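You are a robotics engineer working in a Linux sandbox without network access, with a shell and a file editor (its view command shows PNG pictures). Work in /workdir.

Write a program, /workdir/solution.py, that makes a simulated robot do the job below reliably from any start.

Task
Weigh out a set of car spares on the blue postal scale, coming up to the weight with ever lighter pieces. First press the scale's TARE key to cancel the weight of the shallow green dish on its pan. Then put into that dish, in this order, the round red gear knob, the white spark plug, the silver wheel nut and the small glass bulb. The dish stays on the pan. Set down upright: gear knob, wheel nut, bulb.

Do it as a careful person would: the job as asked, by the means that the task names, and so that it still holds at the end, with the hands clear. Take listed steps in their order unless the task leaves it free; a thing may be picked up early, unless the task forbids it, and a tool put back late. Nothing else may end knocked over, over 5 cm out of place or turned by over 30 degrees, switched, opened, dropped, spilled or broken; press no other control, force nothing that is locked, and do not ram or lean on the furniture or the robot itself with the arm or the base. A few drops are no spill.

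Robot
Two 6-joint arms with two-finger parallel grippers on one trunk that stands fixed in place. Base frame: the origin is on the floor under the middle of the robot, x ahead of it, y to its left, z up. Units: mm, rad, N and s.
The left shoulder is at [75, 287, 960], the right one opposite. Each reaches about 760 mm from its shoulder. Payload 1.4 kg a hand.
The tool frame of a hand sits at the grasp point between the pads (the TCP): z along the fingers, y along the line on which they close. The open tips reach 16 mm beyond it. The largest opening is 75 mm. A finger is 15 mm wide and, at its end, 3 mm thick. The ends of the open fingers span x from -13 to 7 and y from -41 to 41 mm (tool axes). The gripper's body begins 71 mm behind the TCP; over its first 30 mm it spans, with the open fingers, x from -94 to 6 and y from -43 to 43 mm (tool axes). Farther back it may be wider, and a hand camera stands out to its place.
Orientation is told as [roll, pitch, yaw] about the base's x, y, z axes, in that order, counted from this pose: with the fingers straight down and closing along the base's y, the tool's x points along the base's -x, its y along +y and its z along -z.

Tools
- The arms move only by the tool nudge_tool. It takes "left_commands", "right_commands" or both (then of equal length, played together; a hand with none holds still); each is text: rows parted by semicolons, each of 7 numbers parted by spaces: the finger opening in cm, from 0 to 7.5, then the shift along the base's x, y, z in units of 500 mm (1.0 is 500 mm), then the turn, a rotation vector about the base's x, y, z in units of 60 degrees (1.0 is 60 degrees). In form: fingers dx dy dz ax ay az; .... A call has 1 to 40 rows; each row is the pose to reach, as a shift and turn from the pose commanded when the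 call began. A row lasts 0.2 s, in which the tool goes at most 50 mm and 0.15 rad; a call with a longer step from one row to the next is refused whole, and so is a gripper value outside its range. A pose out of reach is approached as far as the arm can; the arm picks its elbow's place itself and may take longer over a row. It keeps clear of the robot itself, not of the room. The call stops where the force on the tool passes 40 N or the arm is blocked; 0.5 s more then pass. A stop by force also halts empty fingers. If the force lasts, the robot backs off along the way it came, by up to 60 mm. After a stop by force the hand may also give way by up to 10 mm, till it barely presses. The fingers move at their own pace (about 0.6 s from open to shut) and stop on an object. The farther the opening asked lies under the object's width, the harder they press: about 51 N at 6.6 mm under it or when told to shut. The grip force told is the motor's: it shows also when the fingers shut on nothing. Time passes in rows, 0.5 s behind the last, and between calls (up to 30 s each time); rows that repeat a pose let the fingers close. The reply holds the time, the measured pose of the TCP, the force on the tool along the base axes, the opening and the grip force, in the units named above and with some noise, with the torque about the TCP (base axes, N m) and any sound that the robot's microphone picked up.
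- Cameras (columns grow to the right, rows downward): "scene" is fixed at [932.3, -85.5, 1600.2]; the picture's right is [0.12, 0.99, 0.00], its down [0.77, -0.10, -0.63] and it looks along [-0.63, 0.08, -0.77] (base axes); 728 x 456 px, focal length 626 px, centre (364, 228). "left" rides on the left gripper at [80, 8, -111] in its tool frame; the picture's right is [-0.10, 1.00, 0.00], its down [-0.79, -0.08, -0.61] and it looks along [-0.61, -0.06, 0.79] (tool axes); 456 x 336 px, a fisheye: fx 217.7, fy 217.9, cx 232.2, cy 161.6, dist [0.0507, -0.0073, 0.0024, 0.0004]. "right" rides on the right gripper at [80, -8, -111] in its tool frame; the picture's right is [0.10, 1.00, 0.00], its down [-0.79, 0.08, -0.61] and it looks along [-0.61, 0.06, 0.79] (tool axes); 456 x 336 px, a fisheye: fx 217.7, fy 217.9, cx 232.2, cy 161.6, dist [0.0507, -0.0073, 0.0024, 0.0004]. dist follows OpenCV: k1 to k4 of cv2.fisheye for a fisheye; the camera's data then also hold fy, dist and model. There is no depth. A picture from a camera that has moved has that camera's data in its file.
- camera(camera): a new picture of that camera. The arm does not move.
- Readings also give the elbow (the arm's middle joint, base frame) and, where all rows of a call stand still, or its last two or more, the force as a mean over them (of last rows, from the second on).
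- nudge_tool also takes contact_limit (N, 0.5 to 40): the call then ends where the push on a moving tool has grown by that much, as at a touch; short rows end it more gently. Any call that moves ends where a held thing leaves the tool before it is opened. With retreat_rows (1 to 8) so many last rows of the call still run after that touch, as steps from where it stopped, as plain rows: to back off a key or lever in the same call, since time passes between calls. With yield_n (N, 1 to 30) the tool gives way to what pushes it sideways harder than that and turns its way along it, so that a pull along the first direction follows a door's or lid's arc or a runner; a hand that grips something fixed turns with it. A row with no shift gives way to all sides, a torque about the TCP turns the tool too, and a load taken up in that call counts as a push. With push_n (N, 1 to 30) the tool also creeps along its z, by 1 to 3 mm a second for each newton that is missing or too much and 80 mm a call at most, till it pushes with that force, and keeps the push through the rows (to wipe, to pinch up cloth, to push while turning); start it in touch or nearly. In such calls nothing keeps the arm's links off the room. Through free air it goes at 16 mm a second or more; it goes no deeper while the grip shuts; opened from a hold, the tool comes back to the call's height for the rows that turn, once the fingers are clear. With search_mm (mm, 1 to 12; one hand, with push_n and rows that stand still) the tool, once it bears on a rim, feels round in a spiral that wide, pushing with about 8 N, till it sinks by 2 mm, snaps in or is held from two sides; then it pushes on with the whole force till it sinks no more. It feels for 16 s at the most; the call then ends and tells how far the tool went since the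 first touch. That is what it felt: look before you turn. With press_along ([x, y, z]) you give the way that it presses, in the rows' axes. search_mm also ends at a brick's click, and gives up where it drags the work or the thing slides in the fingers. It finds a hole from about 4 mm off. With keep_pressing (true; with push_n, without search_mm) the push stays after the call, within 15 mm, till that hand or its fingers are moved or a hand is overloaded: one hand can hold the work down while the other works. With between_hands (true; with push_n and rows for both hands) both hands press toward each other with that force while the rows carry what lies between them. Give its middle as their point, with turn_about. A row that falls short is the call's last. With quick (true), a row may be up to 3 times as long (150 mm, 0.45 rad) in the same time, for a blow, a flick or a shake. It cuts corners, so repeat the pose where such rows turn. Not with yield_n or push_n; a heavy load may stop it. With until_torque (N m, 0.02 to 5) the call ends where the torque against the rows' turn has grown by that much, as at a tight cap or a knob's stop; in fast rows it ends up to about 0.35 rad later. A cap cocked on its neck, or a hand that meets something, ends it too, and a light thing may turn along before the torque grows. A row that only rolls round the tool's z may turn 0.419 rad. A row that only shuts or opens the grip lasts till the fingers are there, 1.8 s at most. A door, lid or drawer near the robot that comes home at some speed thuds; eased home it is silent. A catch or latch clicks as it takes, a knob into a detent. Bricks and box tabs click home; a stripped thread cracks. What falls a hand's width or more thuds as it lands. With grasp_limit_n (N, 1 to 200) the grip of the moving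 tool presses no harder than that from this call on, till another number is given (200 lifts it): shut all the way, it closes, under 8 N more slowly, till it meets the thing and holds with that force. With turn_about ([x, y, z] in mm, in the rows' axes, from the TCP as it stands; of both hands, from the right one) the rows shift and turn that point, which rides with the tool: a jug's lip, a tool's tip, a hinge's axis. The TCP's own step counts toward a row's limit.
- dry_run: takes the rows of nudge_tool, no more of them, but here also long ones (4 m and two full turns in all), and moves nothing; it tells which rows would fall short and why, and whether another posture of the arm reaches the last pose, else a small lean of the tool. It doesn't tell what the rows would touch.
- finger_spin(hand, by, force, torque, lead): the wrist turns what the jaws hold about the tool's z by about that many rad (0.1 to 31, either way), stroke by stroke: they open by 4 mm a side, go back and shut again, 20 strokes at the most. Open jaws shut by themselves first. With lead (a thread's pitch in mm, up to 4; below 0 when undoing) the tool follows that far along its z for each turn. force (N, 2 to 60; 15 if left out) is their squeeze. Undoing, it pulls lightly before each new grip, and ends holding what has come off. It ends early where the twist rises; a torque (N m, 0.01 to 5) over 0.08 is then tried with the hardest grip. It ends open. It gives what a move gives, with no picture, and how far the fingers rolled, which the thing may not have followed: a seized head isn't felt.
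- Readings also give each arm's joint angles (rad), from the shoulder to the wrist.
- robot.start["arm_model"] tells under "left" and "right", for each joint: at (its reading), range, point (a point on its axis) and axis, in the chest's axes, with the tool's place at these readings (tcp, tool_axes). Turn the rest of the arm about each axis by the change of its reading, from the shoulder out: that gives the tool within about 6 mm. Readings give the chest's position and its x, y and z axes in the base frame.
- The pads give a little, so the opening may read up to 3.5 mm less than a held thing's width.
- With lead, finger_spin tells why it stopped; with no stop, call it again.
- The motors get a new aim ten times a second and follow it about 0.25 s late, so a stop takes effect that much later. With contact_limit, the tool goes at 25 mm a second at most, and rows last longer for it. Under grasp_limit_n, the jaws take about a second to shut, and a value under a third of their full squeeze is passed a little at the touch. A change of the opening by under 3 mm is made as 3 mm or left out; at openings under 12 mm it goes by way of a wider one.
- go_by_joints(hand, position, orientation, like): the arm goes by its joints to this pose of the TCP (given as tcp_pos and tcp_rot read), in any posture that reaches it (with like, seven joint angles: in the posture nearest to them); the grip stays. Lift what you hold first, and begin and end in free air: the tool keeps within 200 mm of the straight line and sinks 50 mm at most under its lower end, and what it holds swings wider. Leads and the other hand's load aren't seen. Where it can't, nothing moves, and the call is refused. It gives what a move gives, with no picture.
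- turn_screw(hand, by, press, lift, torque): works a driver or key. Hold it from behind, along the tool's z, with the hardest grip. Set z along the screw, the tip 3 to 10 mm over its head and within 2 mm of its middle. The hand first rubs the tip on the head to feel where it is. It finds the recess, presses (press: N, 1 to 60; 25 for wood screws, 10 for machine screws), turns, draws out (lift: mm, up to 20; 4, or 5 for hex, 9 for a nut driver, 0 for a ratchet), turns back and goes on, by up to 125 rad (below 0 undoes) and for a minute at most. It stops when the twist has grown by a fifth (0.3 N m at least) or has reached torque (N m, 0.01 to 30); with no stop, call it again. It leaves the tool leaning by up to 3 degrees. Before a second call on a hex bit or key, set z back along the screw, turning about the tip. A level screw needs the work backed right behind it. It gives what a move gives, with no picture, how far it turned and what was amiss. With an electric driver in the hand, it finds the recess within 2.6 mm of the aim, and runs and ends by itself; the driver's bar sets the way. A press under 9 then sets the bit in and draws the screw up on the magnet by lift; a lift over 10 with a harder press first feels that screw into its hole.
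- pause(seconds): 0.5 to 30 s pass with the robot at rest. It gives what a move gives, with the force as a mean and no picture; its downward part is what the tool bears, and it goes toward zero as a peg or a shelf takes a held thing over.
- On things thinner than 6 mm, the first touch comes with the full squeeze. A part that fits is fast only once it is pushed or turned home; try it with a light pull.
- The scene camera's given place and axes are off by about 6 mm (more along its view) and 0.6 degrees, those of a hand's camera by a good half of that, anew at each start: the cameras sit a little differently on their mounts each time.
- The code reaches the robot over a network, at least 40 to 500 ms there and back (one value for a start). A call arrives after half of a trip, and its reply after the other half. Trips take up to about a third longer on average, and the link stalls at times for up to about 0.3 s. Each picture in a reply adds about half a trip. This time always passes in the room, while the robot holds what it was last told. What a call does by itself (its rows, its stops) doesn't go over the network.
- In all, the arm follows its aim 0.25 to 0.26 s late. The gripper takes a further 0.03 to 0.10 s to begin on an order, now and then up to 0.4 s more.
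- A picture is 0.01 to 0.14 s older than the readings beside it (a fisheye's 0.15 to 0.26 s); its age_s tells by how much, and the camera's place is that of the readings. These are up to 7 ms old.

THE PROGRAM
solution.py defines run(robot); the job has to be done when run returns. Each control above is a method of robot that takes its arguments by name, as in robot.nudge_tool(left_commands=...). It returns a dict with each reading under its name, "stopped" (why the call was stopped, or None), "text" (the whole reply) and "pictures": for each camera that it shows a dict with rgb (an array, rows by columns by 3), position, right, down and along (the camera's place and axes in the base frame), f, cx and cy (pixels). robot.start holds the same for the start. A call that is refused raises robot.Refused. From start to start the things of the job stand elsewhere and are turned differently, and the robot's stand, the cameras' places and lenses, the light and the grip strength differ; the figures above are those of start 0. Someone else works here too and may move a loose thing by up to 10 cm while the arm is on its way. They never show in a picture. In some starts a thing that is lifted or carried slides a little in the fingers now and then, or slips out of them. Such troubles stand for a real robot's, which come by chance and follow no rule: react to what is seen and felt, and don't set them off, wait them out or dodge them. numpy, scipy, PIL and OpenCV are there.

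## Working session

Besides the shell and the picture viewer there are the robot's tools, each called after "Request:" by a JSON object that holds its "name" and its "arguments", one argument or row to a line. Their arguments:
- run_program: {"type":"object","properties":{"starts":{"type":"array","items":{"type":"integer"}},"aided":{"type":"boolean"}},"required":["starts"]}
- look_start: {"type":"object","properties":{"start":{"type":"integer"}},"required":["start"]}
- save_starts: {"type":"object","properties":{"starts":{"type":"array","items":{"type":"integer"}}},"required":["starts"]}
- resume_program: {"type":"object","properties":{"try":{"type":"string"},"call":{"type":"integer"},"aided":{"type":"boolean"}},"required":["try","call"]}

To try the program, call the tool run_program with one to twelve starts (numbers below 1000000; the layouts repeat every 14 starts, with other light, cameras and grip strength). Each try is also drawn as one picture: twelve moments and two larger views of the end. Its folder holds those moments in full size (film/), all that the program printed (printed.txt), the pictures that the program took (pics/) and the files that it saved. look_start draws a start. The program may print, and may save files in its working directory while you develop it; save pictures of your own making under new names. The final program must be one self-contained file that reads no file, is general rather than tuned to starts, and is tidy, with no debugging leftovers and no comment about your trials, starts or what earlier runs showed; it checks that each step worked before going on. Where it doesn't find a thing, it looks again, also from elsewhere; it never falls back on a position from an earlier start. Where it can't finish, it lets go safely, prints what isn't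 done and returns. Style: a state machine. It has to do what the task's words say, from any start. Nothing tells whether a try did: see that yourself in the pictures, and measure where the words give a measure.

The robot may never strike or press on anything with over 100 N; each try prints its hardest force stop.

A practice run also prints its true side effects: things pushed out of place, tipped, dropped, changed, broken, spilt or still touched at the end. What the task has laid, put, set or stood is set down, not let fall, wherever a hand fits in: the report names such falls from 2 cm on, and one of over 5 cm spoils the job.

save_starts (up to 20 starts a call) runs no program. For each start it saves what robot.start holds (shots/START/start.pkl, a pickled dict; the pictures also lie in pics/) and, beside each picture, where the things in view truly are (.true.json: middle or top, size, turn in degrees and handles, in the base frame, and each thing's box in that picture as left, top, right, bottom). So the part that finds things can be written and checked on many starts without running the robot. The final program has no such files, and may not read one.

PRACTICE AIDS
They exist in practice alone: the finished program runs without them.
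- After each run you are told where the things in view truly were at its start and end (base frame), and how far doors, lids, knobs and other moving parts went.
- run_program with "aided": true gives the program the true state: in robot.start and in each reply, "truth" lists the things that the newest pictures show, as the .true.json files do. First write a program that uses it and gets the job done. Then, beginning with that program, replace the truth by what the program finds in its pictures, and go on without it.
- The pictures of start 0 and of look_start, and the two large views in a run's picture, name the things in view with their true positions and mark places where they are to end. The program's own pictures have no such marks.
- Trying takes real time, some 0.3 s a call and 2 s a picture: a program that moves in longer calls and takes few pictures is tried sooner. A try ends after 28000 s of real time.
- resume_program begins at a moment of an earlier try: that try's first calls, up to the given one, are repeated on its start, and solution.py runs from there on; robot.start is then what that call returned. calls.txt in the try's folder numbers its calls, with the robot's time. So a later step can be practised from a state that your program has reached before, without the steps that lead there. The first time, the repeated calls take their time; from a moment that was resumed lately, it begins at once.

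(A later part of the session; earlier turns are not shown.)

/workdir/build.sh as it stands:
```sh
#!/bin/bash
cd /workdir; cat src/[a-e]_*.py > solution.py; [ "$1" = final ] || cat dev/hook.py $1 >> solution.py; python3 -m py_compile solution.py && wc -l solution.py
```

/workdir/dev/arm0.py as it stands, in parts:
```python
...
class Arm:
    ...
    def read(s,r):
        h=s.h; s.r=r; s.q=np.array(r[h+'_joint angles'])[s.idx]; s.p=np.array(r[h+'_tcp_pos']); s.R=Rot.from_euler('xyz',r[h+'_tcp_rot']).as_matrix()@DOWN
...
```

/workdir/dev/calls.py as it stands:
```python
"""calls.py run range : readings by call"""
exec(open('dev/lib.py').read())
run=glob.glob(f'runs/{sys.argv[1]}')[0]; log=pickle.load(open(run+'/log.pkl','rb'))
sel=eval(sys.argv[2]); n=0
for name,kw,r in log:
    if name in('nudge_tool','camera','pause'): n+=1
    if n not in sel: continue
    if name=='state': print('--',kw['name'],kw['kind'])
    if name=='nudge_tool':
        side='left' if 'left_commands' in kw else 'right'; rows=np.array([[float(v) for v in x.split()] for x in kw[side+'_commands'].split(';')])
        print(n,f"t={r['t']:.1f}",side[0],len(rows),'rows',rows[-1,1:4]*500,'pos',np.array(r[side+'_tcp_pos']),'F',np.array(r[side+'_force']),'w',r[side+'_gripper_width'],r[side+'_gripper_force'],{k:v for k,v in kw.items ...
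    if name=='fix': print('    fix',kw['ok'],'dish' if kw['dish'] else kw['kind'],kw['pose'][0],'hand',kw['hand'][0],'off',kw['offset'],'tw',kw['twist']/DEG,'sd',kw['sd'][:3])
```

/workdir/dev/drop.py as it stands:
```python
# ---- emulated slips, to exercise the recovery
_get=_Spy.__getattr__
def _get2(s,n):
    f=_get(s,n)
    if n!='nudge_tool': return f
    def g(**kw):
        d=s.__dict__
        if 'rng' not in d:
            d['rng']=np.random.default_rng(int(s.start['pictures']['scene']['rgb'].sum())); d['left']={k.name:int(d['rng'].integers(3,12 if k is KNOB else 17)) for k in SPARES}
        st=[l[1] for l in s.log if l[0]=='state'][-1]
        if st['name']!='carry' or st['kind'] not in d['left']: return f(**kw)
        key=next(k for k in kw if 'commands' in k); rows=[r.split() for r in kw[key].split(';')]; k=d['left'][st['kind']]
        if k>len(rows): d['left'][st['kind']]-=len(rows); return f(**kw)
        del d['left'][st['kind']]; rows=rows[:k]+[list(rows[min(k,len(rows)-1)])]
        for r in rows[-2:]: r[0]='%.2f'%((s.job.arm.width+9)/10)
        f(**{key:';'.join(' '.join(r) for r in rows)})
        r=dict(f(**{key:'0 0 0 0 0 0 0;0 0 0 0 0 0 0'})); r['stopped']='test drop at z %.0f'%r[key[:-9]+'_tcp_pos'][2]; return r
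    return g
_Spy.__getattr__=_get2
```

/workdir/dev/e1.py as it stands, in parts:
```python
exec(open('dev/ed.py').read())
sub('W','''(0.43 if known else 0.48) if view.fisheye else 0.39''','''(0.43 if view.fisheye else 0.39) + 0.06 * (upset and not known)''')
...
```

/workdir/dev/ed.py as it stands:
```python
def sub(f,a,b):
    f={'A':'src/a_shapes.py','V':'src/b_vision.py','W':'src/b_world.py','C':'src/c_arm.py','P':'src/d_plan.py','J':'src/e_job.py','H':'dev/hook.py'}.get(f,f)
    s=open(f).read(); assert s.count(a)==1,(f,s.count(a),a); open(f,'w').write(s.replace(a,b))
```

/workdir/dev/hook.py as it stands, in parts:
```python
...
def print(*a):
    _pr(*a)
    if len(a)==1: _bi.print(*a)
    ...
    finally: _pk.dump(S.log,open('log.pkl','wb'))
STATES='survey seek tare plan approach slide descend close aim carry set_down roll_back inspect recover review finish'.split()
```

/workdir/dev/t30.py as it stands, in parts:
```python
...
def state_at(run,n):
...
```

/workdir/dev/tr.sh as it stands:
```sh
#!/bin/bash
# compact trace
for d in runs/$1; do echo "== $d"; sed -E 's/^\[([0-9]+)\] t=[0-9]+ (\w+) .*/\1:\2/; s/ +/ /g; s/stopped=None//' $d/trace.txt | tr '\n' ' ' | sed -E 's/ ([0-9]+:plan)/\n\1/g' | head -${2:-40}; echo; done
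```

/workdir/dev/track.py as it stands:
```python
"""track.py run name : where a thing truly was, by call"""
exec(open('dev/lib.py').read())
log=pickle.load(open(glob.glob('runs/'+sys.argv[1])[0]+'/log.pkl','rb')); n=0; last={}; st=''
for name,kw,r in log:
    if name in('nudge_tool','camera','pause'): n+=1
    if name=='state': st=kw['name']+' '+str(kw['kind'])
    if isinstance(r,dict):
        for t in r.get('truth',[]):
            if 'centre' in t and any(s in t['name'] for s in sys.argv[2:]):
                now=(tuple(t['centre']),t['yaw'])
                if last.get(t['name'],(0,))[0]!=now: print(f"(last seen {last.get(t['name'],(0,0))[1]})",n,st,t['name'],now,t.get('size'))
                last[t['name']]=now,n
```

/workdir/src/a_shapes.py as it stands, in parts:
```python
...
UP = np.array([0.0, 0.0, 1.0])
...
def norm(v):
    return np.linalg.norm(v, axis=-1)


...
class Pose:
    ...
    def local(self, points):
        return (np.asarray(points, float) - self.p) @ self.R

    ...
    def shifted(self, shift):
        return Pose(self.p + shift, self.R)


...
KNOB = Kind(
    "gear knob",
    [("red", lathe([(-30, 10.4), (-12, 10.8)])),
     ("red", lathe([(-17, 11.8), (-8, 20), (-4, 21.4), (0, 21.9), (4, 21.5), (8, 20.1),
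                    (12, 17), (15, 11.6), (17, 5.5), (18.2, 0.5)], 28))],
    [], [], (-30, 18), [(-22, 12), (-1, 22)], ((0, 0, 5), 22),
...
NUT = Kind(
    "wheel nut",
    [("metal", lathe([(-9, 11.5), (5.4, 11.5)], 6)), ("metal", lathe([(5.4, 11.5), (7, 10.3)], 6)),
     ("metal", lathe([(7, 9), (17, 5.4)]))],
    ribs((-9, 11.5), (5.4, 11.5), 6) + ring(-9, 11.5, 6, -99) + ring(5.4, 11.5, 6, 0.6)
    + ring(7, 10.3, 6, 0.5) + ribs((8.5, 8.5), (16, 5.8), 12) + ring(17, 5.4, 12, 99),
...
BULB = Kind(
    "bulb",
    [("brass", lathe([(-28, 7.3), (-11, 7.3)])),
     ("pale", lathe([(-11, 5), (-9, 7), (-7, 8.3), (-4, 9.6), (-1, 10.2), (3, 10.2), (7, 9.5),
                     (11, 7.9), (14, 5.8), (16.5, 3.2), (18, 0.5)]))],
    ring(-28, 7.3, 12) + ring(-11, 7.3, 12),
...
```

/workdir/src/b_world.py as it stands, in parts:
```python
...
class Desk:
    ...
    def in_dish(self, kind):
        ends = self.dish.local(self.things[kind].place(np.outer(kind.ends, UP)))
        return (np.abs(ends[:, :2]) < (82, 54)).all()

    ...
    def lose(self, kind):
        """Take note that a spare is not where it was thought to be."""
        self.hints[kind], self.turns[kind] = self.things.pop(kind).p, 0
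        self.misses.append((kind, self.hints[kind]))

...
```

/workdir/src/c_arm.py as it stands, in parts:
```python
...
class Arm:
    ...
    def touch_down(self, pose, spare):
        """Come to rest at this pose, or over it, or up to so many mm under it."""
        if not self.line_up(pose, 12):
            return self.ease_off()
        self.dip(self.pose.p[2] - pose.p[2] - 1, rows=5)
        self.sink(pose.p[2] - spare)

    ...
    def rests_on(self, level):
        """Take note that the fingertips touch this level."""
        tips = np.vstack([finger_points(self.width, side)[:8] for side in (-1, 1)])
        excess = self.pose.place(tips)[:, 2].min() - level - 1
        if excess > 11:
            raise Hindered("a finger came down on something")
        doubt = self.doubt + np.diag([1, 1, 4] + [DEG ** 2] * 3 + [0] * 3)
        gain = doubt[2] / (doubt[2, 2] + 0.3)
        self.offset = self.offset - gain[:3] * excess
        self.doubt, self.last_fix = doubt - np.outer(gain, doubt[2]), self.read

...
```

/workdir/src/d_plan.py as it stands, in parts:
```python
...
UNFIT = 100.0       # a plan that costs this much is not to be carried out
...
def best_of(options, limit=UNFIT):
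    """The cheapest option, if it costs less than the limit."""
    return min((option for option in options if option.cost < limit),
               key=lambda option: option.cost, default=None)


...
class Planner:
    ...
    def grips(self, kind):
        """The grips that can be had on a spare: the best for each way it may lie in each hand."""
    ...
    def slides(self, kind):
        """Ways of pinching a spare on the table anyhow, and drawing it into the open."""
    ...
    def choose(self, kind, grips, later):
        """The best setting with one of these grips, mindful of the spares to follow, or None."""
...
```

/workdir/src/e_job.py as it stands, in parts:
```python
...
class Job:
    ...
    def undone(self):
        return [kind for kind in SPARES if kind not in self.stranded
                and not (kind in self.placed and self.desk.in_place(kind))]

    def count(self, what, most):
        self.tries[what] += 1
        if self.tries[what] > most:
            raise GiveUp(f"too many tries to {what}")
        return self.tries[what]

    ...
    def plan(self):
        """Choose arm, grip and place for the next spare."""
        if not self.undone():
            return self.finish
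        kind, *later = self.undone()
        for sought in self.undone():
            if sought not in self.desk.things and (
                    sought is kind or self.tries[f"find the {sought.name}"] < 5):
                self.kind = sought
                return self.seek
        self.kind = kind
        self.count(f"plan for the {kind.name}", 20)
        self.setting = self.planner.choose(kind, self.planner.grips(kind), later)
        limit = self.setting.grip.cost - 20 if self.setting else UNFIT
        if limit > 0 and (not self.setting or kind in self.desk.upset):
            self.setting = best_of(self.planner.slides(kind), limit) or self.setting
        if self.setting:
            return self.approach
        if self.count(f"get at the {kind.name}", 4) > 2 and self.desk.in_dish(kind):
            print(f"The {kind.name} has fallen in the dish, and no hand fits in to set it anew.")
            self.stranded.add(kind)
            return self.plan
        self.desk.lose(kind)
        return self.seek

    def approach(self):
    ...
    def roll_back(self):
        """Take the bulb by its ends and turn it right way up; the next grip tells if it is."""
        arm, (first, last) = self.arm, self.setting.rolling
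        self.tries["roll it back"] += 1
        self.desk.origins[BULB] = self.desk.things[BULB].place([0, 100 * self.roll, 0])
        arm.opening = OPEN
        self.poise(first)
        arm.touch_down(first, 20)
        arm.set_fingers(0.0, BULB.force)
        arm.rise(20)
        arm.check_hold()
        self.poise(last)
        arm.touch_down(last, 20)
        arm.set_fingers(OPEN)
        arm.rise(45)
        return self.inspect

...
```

```bash
cd /workdir && python3 dev/calls.py '049*343' 'range(57,69)' | cut -c1-150; python3 dev/track.py '049*343' bulb | cut -c14-80 | grep "roll_back\|recover"; python3 dev/calls.py '049*342' 'range(72,83)' | cut -c1-150
```

```text
57 t=148.3 l 7 rows [16.7  2.6 52. ] pos [512.4 347.5 841.2] F [ 3.2  0.7 -1.3] w 33.6 0.0  
-- roll_back bulb
58 t=153.3 l 21 rows [ 10.8 -11.3  -8.9] pos [523.1 337.8 841.6] F [-3.9  0.   1.2] w 75.0 0.1  
59 t=155.1 l 5 rows [-14.   -0.5 -35.8] pos [510.5 337.4 806.5] F [-5.1  1.4  1.2] w 75.0 0.0  
60 t=157.0 l 6 rows [ -5.    0.3 -13. ] pos [505.2 337.8 792.5] F [-6.4  2.3  0.4] w 75.0 0.2  
61 t=158.8 l 4 rows [-4.1  0.3 -9.9] pos [506.  339.6 791.9] F [ 6.  -2.9  3.6] w 75.0 0.0  
62 t=160.2 l 3 rows [ 4.3  2.2 12.5] pos [505.7 339.2 792.2] F [ 0.6  0.1 -0.1] w 75.0 0.2  
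63 t=163.4 l 3 rows [0. 0. 0.] pos [506.8 339.3 791.7] F [ 2.1 -0.8 -0.2] w 46.2 6.8 {'grasp_limit_n': 8} 
64 t=165.0 l 4 rows [ 9.4 -0.6 25.8] pos [512.8 338.3 810.8] F [ 1.7 -0.1 -1.5] w 46.0 4.7  
65 t=169.2 l 17 rows [ 7.2 18.9 19.2] pos [522.8 358.3 841.1] F [-1.   0.1  1. ] w 45.8 5.5  
66 t=171.0 l 5 rows [-16.6 -12.1 -38.9] pos [515.9 350.6 818.8] F [-2.7 -0.8  7.2] w 46.0 6.1  
-- recover bulb
67 t=172.6 l 3 rows [0. 0. 0.] pos [510.7 349.3 809. ] F [-4.1 -1.5  2.9] w 60.0 0.1  
68 t=175.6 l 11 rows [22.5  9.2 90.7] pos [527.  355.2 880.9] F [-1.1  0.3 -1.6] w 60.0 0.1  
-- survey bulb
) 63 roll_back bulb tail lamp bulb ((507.0, 345.0, 789.0), -166.0) 
) 64 roll_back bulb tail lamp bulb ((513.0, 344.0, 808.0), 176.0) [
) 65 roll_back bulb tail lamp bulb ((516.0, 349.0, 815.0), 91.0) [1
) 66 roll_back bulb tail lamp bulb ((508.0, 343.0, 794.0), 90.0) [1
) 67 recover bulb tail lamp bulb ((507.0, 345.0, 790.0), 90.0) [18.
72 t=169.6 l 3 rows [ 6.5  2.1 10. ] pos [387.3 382.1 796.2] F [-2.5 -1.2 -0.9] w 75.0 0.1  
73 t=173.0 l 3 rows [0. 0. 0.] pos [388.  382.3 796.2] F [-1.5 -1.1  0.4] w 45.8 10.8 {'grasp_limit_n': 8} 
74 t=174.6 l 4 rows [10.9  5.7 25.4] pos [397.4 386.5 816.4] F [ 1.   1.6 -2.4] w 45.8 11.0  
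75 t=178.8 l 17 rows [ 21.1 -17.5  21.6] pos [417.9 371.3 844.3] F [-5.   1.9  1.2] w 45.8 10.8  
76 t=180.6 l 5 rows [-24.    0.8 -38.2] pos [398.9 372.3 808.1] F [-2.4  0.5  2.1] w 45.8 10.6  
77 t=181.8 l 2 rows [ 4.8 -2.3 -0.7] pos [401.1 371.2 807.1] F [-4.1  0.8  0.6] w 45.8 10.7  
78 t=183.8 l 6 rows [ -5.9   0.5 -11.5] pos [400.  370.8 802.4] F [-3.4  1.1  3.9] w 45.8 10.2  
79 t=185.4 l 4 rows [-3.8  0.3 -6.9] pos [399.4 371.6 801.8] F [-0.6 -0.7  6.3] w 45.8 11.2  
80 t=186.8 l 3 rows [ 8.4  1.6 16.1] pos [400.3 371.5 803.2] F [-2.8  0.   0.7] w 45.8 10.8  
81 t=188.4 l 3 rows [0. 0. 0.] pos [400.4 371.4 803.1] F [-0.8  0.1  1.5] w 74.8 0.1  
82 t=190.7 l 7 rows [20.9 -1.8 51.1] pos [420.2 368.7 847.6] F [ 1.6  0.  -0.8] w 74.8 0.0  
-- inspect bulb
```

```bash
cd /workdir && python3 - <<'E'
exec(open('dev/ed.py').read())
sub('J','''        arm.touch_down(last, 20)
''','''        arm.touch_down(last.shifted(12 * UP), 30)
''')
s=open('dev/drop.py').read()
s=s.replace("rows=rows[:k]+[list(rows[min(k,len(rows)-1)])]\n        for r in rows[-2:]:","rows=[list(rows[min(j,len(rows)-1)]) for j in range(k+2)]\n        for r in rows[-3:]:").replace("12 if k is KNOB else 17","12 if k is KNOB else 14")
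open('dev/drop5.py','w').write(s)
E
diff dev/drop.py dev/drop5.py | wc -l; ./build.sh dev/drop5.py; cp -r src src_v050
```

```text
10
2151 solution.py
```

Request:
{"name": "run_program", "arguments": {
  "starts": [350,351,352,353,354,355,356,357],
  "aided": true
}}

```text
start 350: the program ran to its end; ended at 531 s after 229 calls; force stops 0; side effects: none; picture: runs/050_start350/film.png
truly, at the start (base frame, mm): postal scale tare key middle [410.0, -78.0, 809.0], slid to -0.0 (shut 0.0, open 3.0); gear knob middle [457.0, -282.0, 804.0], turned -74.0 degrees; coin dish top [523.0, -21.0, 819.0], turned 1.0 degrees; spark plug middle [524.0, -333.0, 789.0], turned -171.0 degrees; wheel nut middle [382.0, 277.0, 793.0], turned -122.0 degrees; tail lamp bulb middle [504.0, 308.0, 790.0], turned 75.0 degrees; postal scale middle [495.0, -22.0, 798.0], turned -89.0 degrees; coin dish middle [523.0, -21.0, 822.0], turned 1.0 degrees; rubber stamp middle [670.0, -128.0, 819.0], turned -89.0 degrees; envelope middle [691.0, 63.0, 782.0], turned -87.0 degrees
truly, at the end (base frame, mm): postal scale tare key middle [410.0, -78.0, 809.0], slid to -0.0 (shut 0.0, open 3.0); gear knob middle [582.0, -2.0, 844.0], turned -60.0 degrees; coin dish top [523.0, -21.0, 819.0], turned 1.0 degrees; spark plug middle [507.0, -44.0, 829.0], turned -91.0 degrees; wheel nut middle [467.0, 0.0, 833.0], turned -60.0 degrees; tail lamp bulb middle [513.0, -4.0, 830.0], turned 60.0 degrees; postal scale middle [495.0, -22.0, 798.0], turned -89.0 degrees; coin dish middle [523.0, -21.0, 822.0], turned 1.0 degrees
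truly, parts that move: postal scale tare key slides from 0 (shut) to 3 (open) mm: -0 at the start, -0 to 3 on the way, -0 at the end; postage meter print key slides from 0 (shut) to 3 (open) mm: -0 at the start, -0 to -0 on the way, -0 at the end
carry: test drop at z 824
set_down: the gear knob came down on something
carry: test drop at z 845
descend: the wheel nut is not where it was
carry: test drop at z 856
carry: test drop at z 875
Done.

start 351: the program ran to its end; ended at 623 s after 230 calls; force stops 0; side effects: none; picture: runs/050_start351/film.png
truly, at the start (base frame, mm): postal scale tare key middle [428.0, -89.0, 809.0], slid to -0.0 (shut 0.0, open 3.0); gear knob middle [514.0, -207.0, 804.0], turned -4.0 degrees; coin dish top [539.0, -27.0, 819.0], turned 3.0 degrees; spark plug middle [435.0, -241.0, 789.0], turned 22.0 degrees; wheel nut middle [410.0, 206.0, 793.0], turned 153.0 degrees; tail lamp bulb middle [489.0, 155.0, 790.0], turned 111.0 degrees; postal scale middle [511.0, -29.0, 798.0], turned -87.0 degrees; coin dish middle [539.0, -27.0, 822.0], turned 3.0 degrees
truly, at the end (base frame, mm): postal scale tare key middle [428.0, -89.0, 809.0], slid to -0.0 (shut 0.0, open 3.0); gear knob middle [596.0, -26.0, 844.0], turned -3.0 degrees; coin dish top [539.0, -27.0, 819.0], turned 3.0 degrees; spark plug middle [517.0, -54.0, 827.0], turned 169.0 degrees; wheel nut middle [540.0, 0.0, 833.0], turned 104.0 degrees; tail lamp bulb middle [502.0, -11.0, 830.0], turned 74.0 degrees; postal scale middle [511.0, -29.0, 798.0], turned -87.0 degrees; coin dish middle [539.0, -27.0, 822.0], turned 3.0 degrees
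truly, parts that move: postal scale tare key slides from 0 (shut) to 3 (open) mm: -0 at the start, -0 to 3 on the way, -0 at the end; postage meter print key slides from 0 (shut) to 3 (open) mm: -0 at the start, -0 to -0 on the way, -0 at the end; postage meter rate key slides from 0 (shut) to 3 (open) mm: -0 at the start, -0 to -0 on the way, -0 at the end
carry: test drop at z 847
carry: test drop at z 862
carry: test drop at z 819
carry: test drop at z 854
Done.

start 352: the program ran to its end; ended at 572 s after 196 calls; force stops 0; side effects: wheel nut tipped; wheel nut was let fall 4 cm into its place; picture: runs/050_start352/film.png
truly, at the start (base frame, mm): postal scale tare key middle [475.0, -63.0, 809.0], slid to -0.0 (shut 0.0, open 3.0); gear knob middle [552.0, -313.0, 804.0], turned 3.0 degrees; coin dish top [587.0, -5.0, 819.0], turned 1.0 degrees; spark plug middle [606.0, -154.0, 789.0], turned -39.0 degrees; wheel nut middle [511.0, 272.0, 793.0], turned -51.0 degrees; tail lamp bulb middle [567.0, 138.0, 790.0], turned 25.0 degrees; postal scale middle [560.0, -6.0, 798.0], turned -89.0 degrees; coin dish middle [587.0, -5.0, 822.0], turned 1.0 degrees
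truly, at the end (base frame, mm): postal scale tare key middle [475.0, -63.0, 809.0], slid to -0.0 (shut 0.0, open 3.0); gear knob middle [642.0, -31.0, 844.0], turned 18.0 degrees; coin dish top [587.0, -5.0, 819.0], turned 1.0 degrees; spark plug middle [590.0, -6.0, 829.0], turned -45.0 degrees; wheel nut middle [552.0, 106.0, 790.0], turned 103.0 degrees; tail lamp bulb middle [570.0, 139.0, 790.0], turned 31.0 degrees
truly, parts that move: postal scale tare key slides from 0 (shut) to 3 (open) mm: -0 at the start, -0 to 3 on the way, -0 at the end; postage meter print key slides from 0 (shut) to 3 (open) mm: -0 at the start, -0 to -0 on the way, -0 at the end; postage meter rate key slides from 0 (shut) to 3 (open) mm: -0 at the start, -0 to -0 on the way, -0 at the end
carry: test drop at z 869
carry: test drop at z 878
carry: test drop at z 872
Giving up: too many tries to get at the wheel nut
Not done: wheel nut, bulb

start 353: the program ran to its end; ended at 947 s after 347 calls; force stops 0; side effects: bulb1 tipped; picture: runs/050_start353/film.png
truly, at the start (base frame, mm): postal scale tare key middle [453.0, -86.0, 809.0], slid to -0.0 (shut 0.0, open 3.0); gear knob middle [485.0, -282.0, 804.0], turned -46.0 degrees; coin dish top [562.0, -22.0, 819.0], turned 5.0 degrees; spark plug middle [627.0, -232.0, 789.0], turned 67.0 degrees; wheel nut middle [429.0, 262.0, 793.0], turned -2.0 degrees; tail lamp bulb middle [515.0, 219.0, 790.0], turned -17.0 degrees; postal scale middle [534.0, -24.0, 798.0], turned -85.0 degrees; coin dish middle [562.0, -22.0, 822.0], turned 5.0 degrees
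truly, at the end (base frame, mm): postal scale tare key middle [453.0, -86.0, 808.0], slid to -0.0 (shut 0.0, open 3.0); gear knob middle [618.0, 4.0, 844.0], turned -91.0 degrees; coin dish top [562.0, -22.0, 819.0], turned 5.0 degrees; spark plug middle [553.0, -48.0, 827.0], turned -148.0 degrees; wheel nut middle [568.0, -2.0, 833.0], turned -7.0 degrees; tail lamp bulb middle [521.0, -10.0, 830.0], turned -135.0 degrees
truly, parts that move: postal scale tare key slides from 0 (shut) to 3 (open) mm: -0 at the start, -0 to 3 on the way, -0 at the end; postage meter print key slides from 0 (shut) to 3 (open) mm: -0 at the start, -0 to -0 on the way, -0 at the end; postage meter rate key slides from 0 (shut) to 3 (open) mm: -0 at the start, -0 to -0 on the way, -0 at the end
carry: test drop at z 850
carry: test drop at z 876
slide: stopped in row 5 (right hand): the held thing left the tool; the commanded pose is now the measured one
carry: test drop at z 851
carry: test drop at z 838
Done.

start 354: the program ran to its end; ended at 701 s after 226 calls; force stops 0; side effects: wheel nut tipped; wheel nut was dropped, not set down; wheel nut was let fall 5 cm into its place; picture: runs/050_start354/film.png
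truly, at the start (base frame, mm): postal scale tare key middle [464.0, -158.0, 809.0], slid to -0.0 (shut 0.0, open 3.0); gear knob middle [522.0, -289.0, 804.0], turned -90.0 degrees; coin dish top [583.0, -114.0, 819.0], turned -5.0 degrees; spark plug middle [619.0, -379.0, 789.0], turned -1.0 degrees; wheel nut middle [514.0, 46.0, 793.0], turned 121.0 degrees; tail lamp bulb middle [553.0, 217.0, 790.0], turned -152.0 degrees; postal scale middle [555.0, -112.0, 798.0], turned -95.0 degrees; coin dish middle [583.0, -114.0, 822.0], turned -5.0 degrees
truly, at the end (base frame, mm): postal scale tare key middle [464.0, -160.0, 809.0], slid to -0.0 (shut 0.0, open 3.0); gear knob middle [637.0, -130.0, 844.0], turned -66.0 degrees; coin dish top [582.0, -115.0, 819.0], turned -5.0 degrees; spark plug middle [582.0, -115.0, 827.0], turned 158.0 degrees; wheel nut middle [511.0, -2.0, 790.0], turned 103.0 degrees; tail lamp bulb middle [541.0, -98.0, 830.0], turned -149.0 degrees; postal scale middle [555.0, -113.0, 798.0], turned -95.0 degrees; coin dish middle [582.0, -115.0, 822.0], turned -5.0 degrees
truly, parts that move: postal scale tare key slides from 0 (shut) to 3 (open) mm: -0 at the start, -0 to 3 on the way, -0 at the end; postage meter print key slides from 0 (shut) to 3 (open) mm: -0 at the start, -0 to -0 on the way, -0 at the end; postage meter rate key slides from 0 (shut) to 3 (open) mm: -0 at the start, -0 to -0 on the way, -0 at the end
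carry: test drop at z 830
carry: stopped in row 4 (right hand): the held thing left the tool; the commanded pose is now the measured one
carry: test drop at z 862
carry: test drop at z 815
carry: stopped in row 7 (right hand): the held thing left the tool; the commanded pose is now the measured one
inspect: the wheel nut is not where it was
The wheel nut has fallen in the dish, and no hand fits in to set it anew.
carry: test drop at z 820
Not done: wheel nut

start 355: the program ran to its end; ended at 925 s after 352 calls; force stops 0; side effects: bulb1 tipped; picture: runs/050_start355/film.png
truly, at the start (base frame, mm): postal scale tare key middle [492.0, -54.0, 809.0], slid to -0.0 (shut 0.0, open 3.0); gear knob middle [640.0, -182.0, 804.0], turned -45.0 degrees; coin dish top [601.0, 11.0, 819.0], turned 5.0 degrees; spark plug middle [534.0, -292.0, 789.0], turned -154.0 degrees; wheel nut middle [521.0, 242.0, 793.0], turned -18.0 degrees; tail lamp bulb middle [548.0, 168.0, 790.0], turned -127.0 degrees; postal scale middle [573.0, 9.0, 798.0], turned -85.0 degrees; coin dish middle [601.0, 11.0, 822.0], turned 5.0 degrees
truly, at the end (base frame, mm): postal scale tare key middle [492.0, -54.0, 809.0], slid to -0.0 (shut 0.0, open 3.0); gear knob middle [653.0, 47.0, 844.0], turned -121.0 degrees; coin dish top [599.0, 12.0, 819.0], turned 5.0 degrees; spark plug middle [580.0, -14.0, 829.0], turned 89.0 degrees; wheel nut middle [543.0, 30.0, 833.0], turned -16.0 degrees; tail lamp bulb middle [596.0, 27.0, 830.0], turned 60.0 degrees
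truly, parts that move: postal scale tare key slides from 0 (shut) to 3 (open) mm: -0 at the start, -0 to 3 on the way, -0 at the end; postage meter print key slides from 0 (shut) to 3 (open) mm: -0 at the start, -0 to -0 on the way, -0 at the end; postage meter rate key slides from 0 (shut) to 3 (open) mm: -0 at the start, -0 to -0 on the way, -0 at the end
carry: test drop at z 869
descend: a pose is out of the right arm's reach
carry: test drop at z 869
carry: test drop at z 820
carry: test drop at z 872
Done.

start 356: the program ran to its end; ended at 760 s after 284 calls; force stops 0; side effects: none; picture: runs/050_start356/film.png
truly, at the start (base frame, mm): postal scale tare key middle [402.0, -47.0, 809.0], slid to -0.0 (shut 0.0, open 3.0); gear knob middle [453.0, -233.0, 804.0], turned -2.0 degrees; coin dish top [511.0, 18.0, 819.0], turned 5.0 degrees; spark plug middle [555.0, -200.0, 789.0], turned 170.0 degrees; wheel nut middle [430.0, 162.0, 793.0], turned 72.0 degrees; tail lamp bulb middle [394.0, 325.0, 790.0], turned -15.0 degrees; postal scale middle [484.0, 15.0, 798.0], turned -85.0 degrees; coin dish middle [511.0, 18.0, 822.0], turned 5.0 degrees; rubber stamp middle [665.0, -80.0, 819.0], turned -85.0 degrees
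truly, at the end (base frame, mm): postal scale tare key middle [402.0, -47.0, 809.0], slid to -0.0 (shut 0.0, open 3.0); gear knob middle [458.0, -18.0, 844.0], turned 28.0 degrees; coin dish top [511.0, 18.0, 819.0], turned 5.0 degrees; spark plug middle [533.0, 4.0, 829.0], turned 120.0 degrees; wheel nut middle [540.0, 43.0, 833.0], turned 120.0 degrees; tail lamp bulb middle [490.0, 40.0, 830.0], turned -74.0 degrees; postal scale middle [484.0, 15.0, 798.0], turned -85.0 degrees; coin dish middle [511.0, 18.0, 822.0], turned 5.0 degrees
truly, parts that move: postal scale tare key slides from 0 (shut) to 3 (open) mm: -0 at the start, -0 to 3 on the way, -0 at the end; postage meter print key slides from 0 (shut) to 3 (open) mm: -0 at the start, -0 to -0 on the way, -0 at the end; postage meter rate key slides from 0 (shut) to 3 (open) mm: -0 at the start, -0 to -0 on the way, -0 at the end
carry: test drop at z 832
set_down: the right hand came down on something
set_down: the right hand came down on something
carry: test drop at z 833
descend: the wheel nut is not where it was
carry: test drop at z 823
carry: test drop at z 862
Done.

start 357: the program ran to its end; ended at 1866 s after 605 calls; force stops 0; side effects: wheel nut tipped; picture: runs/050_start357/film.png
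truly, at the start (base frame, mm): postal scale tare key middle [441.0, -77.0, 809.0], slid to -0.0 (shut 0.0, open 3.0); gear knob middle [412.0, -175.0, 804.0], turned -161.0 degrees; coin dish top [560.0, -33.0, 819.0], turned -6.0 degrees; spark plug middle [474.0, -318.0, 789.0], turned 101.0 degrees; wheel nut middle [540.0, 139.0, 793.0], turned -98.0 degrees; tail lamp bulb middle [511.0, 195.0, 790.0], turned 174.0 degrees; postal scale middle [533.0, -31.0, 798.0], turned -96.0 degrees; coin dish middle [560.0, -33.0, 822.0], turned -6.0 degrees; rubber stamp middle [693.0, -157.0, 819.0], turned -96.0 degrees
truly, at the end (base frame, mm): postal scale tare key middle [441.0, -77.0, 809.0], slid to -0.0 (shut 0.0, open 3.0); gear knob middle [608.0, -12.0, 844.0], turned -148.0 degrees; coin dish top [560.0, -33.0, 819.0], turned -6.0 degrees; spark plug middle [570.0, -60.0, 829.0], turned 90.0 degrees; wheel nut middle [519.0, 324.0, 790.0], turned 7.0 degrees; tail lamp bulb middle [511.0, 195.0, 790.0], turned 174.0 degrees
truly, parts that move: postal scale tare key slides from 0 (shut) to 3 (open) mm: -0 at the start, -0 to 3 on the way, -0 at the end; postage meter print key slides from 0 (shut) to 3 (open) mm: -0 at the start, -0 to -0 on the way, -0 at the end; postage meter rate key slides from 0 (shut) to 3 (open) mm: -0 at the start, -0 to -0 on the way, -0 at the end
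carry: test drop at z 897
approach: the gear knob is not where it was
slide: the hand met nothing to rest on
slide: the hand met nothing to rest on
slide: the hand met nothing to rest on
slide: the hand met nothing to rest on
descend: the right hand came down on something
descend: the right hand came down on something
descend: a pose is out of the right arm's reach
descend: the right hand came down on something
slide: the right hand came down on something
descend: the right hand came down on something
carry: test drop at z 828
carry: test drop at z 858
descend: a finger came down on something
descend: a finger came down on something
descend: a finger came down on something
Giving up: too many tries to plan for the wheel nut
Not done: wheel nut, bulb
```

```bash
cd /workdir; dev/tr.sh 050_start357 200 | sed -E 's/ fit [0-9.]+//g; s/rest \[[^]]*\]/R/g; s/[0-9]+:(approach|carry|survey|inspect|close)//g; s/ +/ /g' | tail -24 | cut -c1-250
```

```text
196:plan r h-37 l-7 o75 [ 496. -221. 802.]>h45 l51 r26 c4/19 at [45. 30. 31.] 198:descend width 41.0 208:aim r >h45 l51 r26 c4/19 at [45. 30. 31.] 210:set_down dish 0.68 dish 0.72 R 
222:plan r h12 l30 o46 [ 478. -331. 789.]>h0 l30 c3/10 at [ 25. -24. 9.] 224:descend R R width 14.5 242:aim r >h0 l30 c3/8 at [ 25. -24. 9.] carry: test drop at z 828 244:recover 
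247:plan r h13 l30 o46 [ 479. -329. 789.]>h0 l30 c3/11 at [ 25. -24. 9.] 249:descend R R width 14.5 265:aim r >h0 l31 c3/9 at [ 25. -24. 9.] 267:set_down dish 1.0 dish 0.98 R 
279:plan l h-38 l22 o50 [529. 127. 789.]>h-15 l22 c1/2 at [-55. -18. 9.] dish 0.7 dish 0.87
284:plan l h-38 l22 o50 [529. 127. 789.]>h-15 l30 c1/6 at [-55. -24. 10.] 286:descend R R width 19.5 301:aim l >h-15 l31 c1/5 at [-55. -24. 11.] carry: test drop at z 858 304:recover 
307:plan l h-69 l30 o41 [550. 83. 790.]>h90 l30 c20/61 at [-90. 360. -28.] 309:descend R R width 22.0 323:aim l >h90 l30 c20/61 at [-90. 360. -28.] 325:set_down R 
336:plan l h90 l-30 o50 [491. 317. 790.]>h-30 l40 c14/32 at [-55. -30. 17.] 338:descend R R width 22.2 354:aim l >h90 l-30 c14/53 at [-90. 300. -28.] 356:set_down R 
368:plan l SLIDE h90 l0 o75 [482. 259. 790.]>h90 l0 c0/0 at [-91. 348. -30.] 370:slide R width 22.5 
389:plan l SLIDE h90 l-0 o75 [490. 306. 790.]>h90 l0 c0/0 at [-58. 308. -30.] 391:slide R width 22.5 
408:plan l h90 l-30 o50 [526. 267. 790.]>h-30 l40 c14/32 at [-55. -30. 17.] 410:descend R R R
438:plan l h3 l45 o50 [535. 270. 790.]>h90 l-30 c17/46 at [-10. 180. -28.] 
440:plan l h21 l45 o50 [532. 270. 790.]>h90 l-30 c17/49 at [-10. 180. -28.] 442:descend
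446:plan l SLIDE h80 l-0 o75 [526. 270. 790.]>h80 l0 c4/4 at [-38. 265. -30.] 448:slide R width 22.2 
465:plan l SLIDE h60 l15 o75 [537. 215. 790.]>h60 l15 c0/0 at [-60. 303. -30.] 467:slide R width 26.2 
487:plan l SLIDE h-90 l0 o75 [515. 262. 790.]>h-90 l0 c6/6 at [-85. 349. -30.] 489:slide R width 22.5 
506:plan l h90 l-30 o50 [496. 306. 790.]>h-45 l40 c16/36 at [-55. -30. 17.] 508:descend R descend: a finger came down on something 516:recover 
519:plan l SLIDE h-80 l0 o75 [497. 307. 790.]>h-80 l0 c4/4 at [-102. 394. -30.] 
521:plan l h90 l-30 o50 [479. 305. 790.]>h-30 l40 c21/39 at [-55. -30. 17.] 523:descend R descend: a finger came down on something 532:recover 
536:plan l SLIDE h70 l8 o75 [497. 309. 790.]>h70 l8 c6/6 at [-104. 396. -30.] 538:slide R width 25.8 
555:plan l h85 l-30 r-7 o50 [482. 354. 790.]>h-30 l40 c16/36 at [-55. -24. 14.] 557:descend R descend: a finger came down on something 567:recover 
570:plan l SLIDE h100 l0 o75 [484. 354. 790.]>h100 l0 c2/2 at [-78. 349. -30.] 572:slide R width 22.5 
589:plan l h-81 l38 o50 [507. 306. 790.]>h105 l-38 c16/38 at [-50. 300. -28.] 591:descend R
602:plan l SLIDE h-90 l0 o75 [506. 311. 790.]>h-90 l0 c8/8 at [-118. 379. -30.] 
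604:plan Giving up: too many tries to plan for the wheel nut 604:finish Not done: wheel nut, bulb 
```

```bash
cd /workdir && for s in 352 354 353 355; do dev/tr.sh 050_start$s 200 | sed -E 's/rest \[[^]]*\]/R/g; s/survey fit \S+ fit \S+ fit \S+/survey/g; s/[0-9]+:(approach|carry|inspect|close)//g; s/ +/ /g' | tail -$([ $s = 354 ] && echo 11 || echo 5) | cut -c1-290; echo; done
```

```text
187:plan 187:seek fit 0.57
189:plan 189:seek fit 0.54
191:plan 191:seek fit 0.55
193:plan 193:seek fit 0.56
195:plan Giving up: too many tries to get at the wheel nut 195:finish Not done: wheel nut, bulb 

125:plan l SLIDE h-80 l30 o50 [494. -16. 790.]>h-80 l30 c38/38 at [-88. 146. -30.] dish 0.8 dish 0.78
130:plan l SLIDE h-80 l30 o50 [494. -16. 790.]>h-80 l30 c38/38 at [-88. 146. -30.] fit 0.48
132:plan l SLIDE h-90 l38 o75 [499. -10. 790.]>h-90 l38 c15/15 at [-86. 152. -30.] fit 0.57 134:slide fit 0.56 R width 44.2 fit None inspect: the wheel nut is not where it was 157:recover 158:survey fit None
160:plan 160:seek fit None 162:survey fit None
164:plan 164:seek fit None 166:survey fit 0.43
168:plan 168:seek fit None 170:survey fit 0.42
172:plan 172:seek fit None 174:survey fit 0.44
176:plan The wheel nut has fallen in the dish, and no hand fits in to set it anew.
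176:plan l h-70 l38 o50 [541. 211. 790.]>h-30 l37 c6/10 at [-35. 24. 10.] fit 0.78 178:descend fit 0.64 R fit 0.64 width 17.6 187:aim l >h-60 l37 c6/9 at [-45. 12. 10.] carry: test drop at z 820 189:recover 190:survey fit 0.5
192:plan l h-66 l38 o50 [548. 211. 790.]>h-30 l37 c6/9 at [-35. 24. 10.] fit 0.77 194:descend fit 0.63 R fit 0.65 R fit 0.64 width 17.6 211:aim l >h-60 l37 c6/9 at [-45. 12. 10.] 213:set_down dish 0.79 dish 0.61 R fit 0.64 224:survey fit 0.5
226:plan 226:finish Not done: wheel nut 

217:plan l h77 l-30 o50 [447. 268. 790.]>h-15 l40 c13/30 at [ 5. 18. 17.] fit 0.69 219:descend fit 0.55 R fit 0.5 R fit 0.51 width 22.2 236:aim l >h-30 l40 c13/33 at [ 5. 24. 18.] 238:set_down dish 0.71 dish 0.58 R fit 0.62 248:survey fit 0.57
250:plan l h-88 l22 o50 [557. 208. 790.]>h-30 l23 c2/3 at [-45. 24. 11.] fit 0.64 252:descend fit 0.67 R fit 0.59 R fit 0.57 width 20.8 268:aim l >h0 l23 c2/2 at [-90. 300. -30.] carry: test drop at z 838 271:recover 272:survey fit 0.58
274:plan l h-49 l23 o50 [525. 236. 790.]>h-45 l23 c1/2 at [-45. 24. 11.] fit 0.83 276:descend fit 0.67 R fit 0.65 R fit 0.62 width 20.8 294:aim l >h15 l23 c1/1 at [-90. 360. -30.] 296:set_down R 303:roll_back R width 46.0 R fit 0.75 320:survey fit 0.57
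322:plan l h19 l23 o50 [438. 333. 790.]>h-30 l23 c1/2 at [-45. 18. 11.] fit 0.75 324:descend fit 0.68 R fit 0.67 width 17.8 333:aim l >h-45 l22 c1/2 at [-45. 24. 10.] 335:set_down dish 0.95 dish 0.9 R fit 0.75 345:survey fit 0.56
347:plan 347:finish Done. 

231:plan l h-23 l23 o50 [541. 247. 789.]>h15 l30 c1/5 at [-55. 24. 10.] fit 0.54 233:descend fit 0.56 R fit 0.65 width 19.2 244:aim l >h-15 l23 c1/6 at [-55. 24. 9.] 246:set_down dish 0.74 dish 0.52 R fit 0.61 257:survey fit 0.57
259:plan l h-47 l38 o50 [559. 174. 790.]>h-30 l37 c5/8 at [-5. 18. 10.] fit 0.8 261:descend fit 0.67 R fit 0.63 width 17.8 270:aim l >h-30 l37 c5/8 at [-5. 18. 10.] carry: test drop at z 872 273:recover 275:survey fit 0.56
277:plan l h-34 l37 o50 [621. 185. 790.]>h-30 l37 c5/8 at [-5. 18. 10.] fit 0.83 279:descend fit 0.68 R fit 0.61 width 20.8 288:aim l >h15 l38 c5/6 at [-90. 360. -30.] 290:set_down R 297:roll_back R width 45.8 R fit 0.66 314:survey fit 0.57
316:plan l h15 l38 o50 [484. 370. 790.]>h-30 l37 c5/8 at [-5. 18. 10.] fit 0.87 318:descend fit 0.73 R fit 0.61 R fit 0.61 width 17.8 337:aim l >h-30 l37 c5/8 at [-5. 18. 10.] 339:set_down dish 0.92 dish 0.62 R fit 0.75 350:survey fit 0.55
352:plan 352:finish Done. 
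```

```bash
cd /workdir && python3 dev/calls.py '050*355' 'range(272,275)' | cut -c1-110 | grep -v "^--"; python3 dev/calls.py '050*357' 'list(range(507,517))+list(range(521,533))' | cut -c1-150 | grep -v "^--"; python3 dev/track.py '050*357' nut | awk '$4>500 && $4<560' | cut -c14-75; cat dev/t30.py | head -20
```

```text
272 t=751.6 l 9 rows [ 32.3 -76.7  45.9] pos [590.   83.8 872. ] F [-10.8   5.4  -0.1] w 26.8 0.1  
273 t=754.1 l 2 rows [0. 0. 0.] pos [590.9  83.2 872.4] F [0.2 0.4 1.3] w 0.0 19.4  
274 t=755.7 l 4 rows [ 2.8 -1.1 21.7] pos [591.3  83.1 878.5] F [ 3.1 -1.4 -2.2] w 0.0 19.4  
507 t=1493.2 l 15 rows [ 264.9   59.2 -130.9] pos [485.2 351.3 870. ] F [-0.5 -0.4  1.1] w 75.0 0.0  
    fix True wheel nut [496.8 306.9 790. ] hand [462.3 323.7 871.9] off [-22.9 -27.6   1.9] tw [-6.5 -3.1 -0.7] sd [5.7 5.8 7.4]
509 t=1497.7 l 3 rows [0. 0. 0.] pos [485.5 350.6 870.8] F [-5.8 -3.9  0.5] w 51.0 0.0  
510 t=1500.1 l 9 rows [ 32.6 -17.7 -59.3] pos [518.  336.3 811. ] F [-4.7 -1.   0.9] w 51.0 0.3  
    fix True wheel nut [496.9 306.5 790. ] hand [493.6 314.5 809.6] off [-24.4 -21.8  -1.4] tw [-4.7 -2.   2. ] sd [3.9 3.9 5. ]
512 t=1503.7 l 2 rows [-0.5 -8.  -7.2] pos [519.2 331.6 808.8] F [-4.7  0.3  2.1] w 51.0 0.1  
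513 t=1504.7 l 2 rows [ 1.  -3.4 -0.7] pos [520.4 329.2 808.8] F [-5.3  0.8  2.4] w 51.0 0.0  
514 t=1506.5 l 6 rows [ -4.6  -1.6 -12.7] pos [520.4 329.4 808.4] F [-4.8  0.5  5.7] w 51.0 0.0  
515 t=1507.8 l 4 rows [-2.7 -0.9 -6.9] pos [520.5 330.1 808.2] F [-4.3  2.   7.6] w 51.0 0.0  
516 t=1509.0 l 3 rows [ 7.   8.9 25.2] pos [520.4 330.6 809.3] F [1.6 0.6 0.6] w 51.0 0.1  
    fix True wheel nut [479.4 305.  790. ] hand [494.8 308.4 889.6] off [-24.4 -21.    7.1] tw [-4.9 -1.9  2. ] sd [10.4 10.5  6.9]
522 t=1572.2 l 29 rows [-25.2  16.5 -15.4] pos [498.6 347.3 866.8] F [0.1 0.  1.4] w 75.0 0.1  
    fix True wheel nut [480.  306.2 790. ] hand [459.9 323.1 869.1] off [-38.7 -24.2   2.3] tw [-5.6 -1.7  1.4] sd [10.7 10.9  7.2]
524 t=1576.5 l 3 rows [0. 0. 0.] pos [497.2 346.4 864.1] F [2.6 1.  0.3] w 51.0 0.0  
525 t=1578.7 l 8 rows [ 22.2 -18.9 -53.8] pos [520.8 331.8 815. ] F [-2.   0.2  0.7] w 51.0 0.2  
    fix True wheel nut [480.  305.5 790. ] hand [480.8 308.9 814.7] off [-40.  -22.9  -0.3] tw [-4.5 -1.7  2.1] sd [10.5 10.7  5. ]
527 t=1582.0 l 3 rows [ -5.9  -3.5 -11.5] pos [517.9 330.  809. ] F [-1.1  1.4  2.7] w 51.0 0.0  
528 t=1583.0 l 2 rows [ 3.5 -0.2  6. ] pos [518.1 330.  808.8] F [3.4 4.  1.1] w 51.0 0.0  
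529 t=1584.0 l 2 rows [-2.  -2.2 -7.8] pos [518.2 329.6 808.7] F [-5.  -0.1  3.6] w 51.0 0.1  
530 t=1585.8 l 6 rows [ -4.6  -1.6 -12.4] pos [518.4 329.9 808.4] F [2.3 4.1 7.6] w 51.0 0.0  
531 t=1587.2 l 4 rows [-2.7 -0.9 -6.9] pos [518.4 330.3 808.3] F [-1.1  4.5  9.9] w 51.0 0.1  
532 t=1588.4 l 3 rows [ 8.1  7.7 24.8] pos [518.1 330.  809.2] F [-6.6 -2.2  2. ] w 51.0 0.0  
0) 501 slide wheel nut wheel nut ((510.0, 326.0, 790.0), -3.0)
7) 548 slide wheel nut wheel nut ((498.0, 372.0, 790.0), -3.0)
8) 549 slide wheel nut wheel nut ((498.0, 372.0, 790.0), -4.0)
exec(open('dev/lib.py').read())
def state_at(run,n):
    log=pickle.load(open(glob.glob('runs/'+run)[0]+'/log.pkl','rb')); F=Fake(log[0][2]); arms=[Arm(F,s) for s in('left','right')]
    desk=Desk(); desk.survey(View(log[0][2]['pictures']['scene'])); K={k.name:k for k in SPARES}; c=0
    for name,kw,r in log:
        if name in('nudge_tool','camera','pause'):
            c+=1
            if c>n: break
        if name=='nudge_tool': [a.take(r) for a in arms]
        if name=='things': desk.things={K[k]:Pose(*v) for k,v in kw.items()} if len(kw)==4 else desk.things
        if name=='fix':
            a=arms[kw['side']=='right']; a.offset,a.twist=kw['offset'],turn(kw['twist'])
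            if kw['dish']: desk.dish=Pose(*kw['pose'])
    return desk,arms,Planner(desk,arms)
if __name__=='__main__' and sys.argv[0].endswith('t30.py'):
  for run,n,k in(('039*317',119,NUT),('039*317',127,NUT),('039*323',34,KNOB),('039*323',62,KNOB)):
    desk,arms,P=state_at(run,n); t=desk.things[k]
    g=P.grips(k); print(run,n,desk.dish.local(t.p),desk.dish.R.T@t.R[:,2],len(g),[round(x.cost) for x in g[:5]],len(desk.bare))
```

```bash
cd /workdir && python3 - <<'E'
exec(open('dev/ed.py').read())
sub('C','''        if excess > 11:
''','''        if excess > np.clip(3.2 * np.sqrt(self.doubt[2, 2]), 11, 16):
''')
sub('J','''        self.setting = self.planner.choose(kind, self.planner.grips(kind), later)
        limit = self.setting.grip.cost - 20 if self.setting else UNFIT
        if limit > 0 and (not self.setting or kind in self.desk.upset):
            self.setting = best_of(self.planner.slides(kind), limit) or self.setting
        if self.setting:
            return self.approach
        if self.count(f"get at the {kind.name}", 4) > 2 and self.desk.in_dish(kind):
            print(f"The {kind.name} has fallen in the dish, and no hand fits in to set it anew.")
            self.stranded.add(kind)
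            return self.plan
        self.desk.lose(kind)
        return self.seek
''','''        grips = self.planner.grips(kind)
        self.setting = self.planner.choose(kind, grips, later)
        limit = grips[0].cost - 20 if self.setting else UNFIT
        if limit > 0 and (not self.setting or kind in self.desk.upset):
            self.setting = best_of(self.planner.slides(kind), limit) or self.setting
        return self.approach if self.setting else self.make_room

    def make_room(self):
        """No grip fits: look at the spare again, then draw a neighbour aside, or leave it be."""
        kind, things = self.kind, self.desk.things
        attempt = self.count(f"get at the {kind.name}", 7)
        if attempt > 4 and self.desk.in_dish(kind):
            print(f"The {kind.name} has fallen in the dish, and no hand fits in to set it anew.")
            self.stranded.add(kind)
            return self.plan
        for other in self.undone()[1:] if attempt > 1 else ():
            near = other in things and norm(things[other].p - things[kind].p) < 70
            if near and (slide := best_of(self.planner.slides(other))):
                self.kind, self.setting = other, slide
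                return self.approach
        self.desk.lose(kind)
        return self.seek
''')
E
sed -i "s/tare plan approach/tare plan make_room approach/" dev/hook.py
cat > /tmp/t.py <<'E'
exec(open('dev/t30.py').read().split("if __name__")[0])
def show(P,k,lab):
    g=P.grips(k); s=P.choose(k,g,[]); sl=best_of(P.slides(k),1e9)
    print(lab,'grip',g and round(g[0].cost),'chosen',s and round(s.grip.cost),'slide',sl and round(sl.cost),flush=True); return sl
desk,arms,P=state_at('050*352',193); print(desk.dish.local(desk.things[NUT].p),desk.dish.local(desk.things[BULB].p))
show(P,NUT,'nut'); sl=show(P,BULB,'bulb'); desk.things[BULB]=desk.things[BULB].shifted(50*sl.way); show(P,NUT,'nut after')
for run,n,k in(('050*357',368,NUT),('050*357',389,NUT),('039*323',34,KNOB)):
    show(state_at(run,n)[2],k,f'{run} {n}')
E
time python3 /tmp/t.py; grep -n "test drop" -A2 runs/050_start352/trace.txt | tail -3
```

```text
[-28.7 110.7 -30. ] [-18.3 147.8 -29.5]
nut grip [] chosen None slide 175
bulb grip 11 chosen 11 slide 2
nut after grip [] chosen None slide 14
050*357 368 grip 1 chosen 13 slide 0
050*357 389 grip 1 chosen 23 slide 0
039*323 34 grip 78 chosen 78 slide 8
157:carry: test drop at z 872
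158-[183] t=512 recover wheel nut
159-[185] t=514 survey wheel nut
real	1m8.691s
user	1m10.131s
sys	0m1.160s
```

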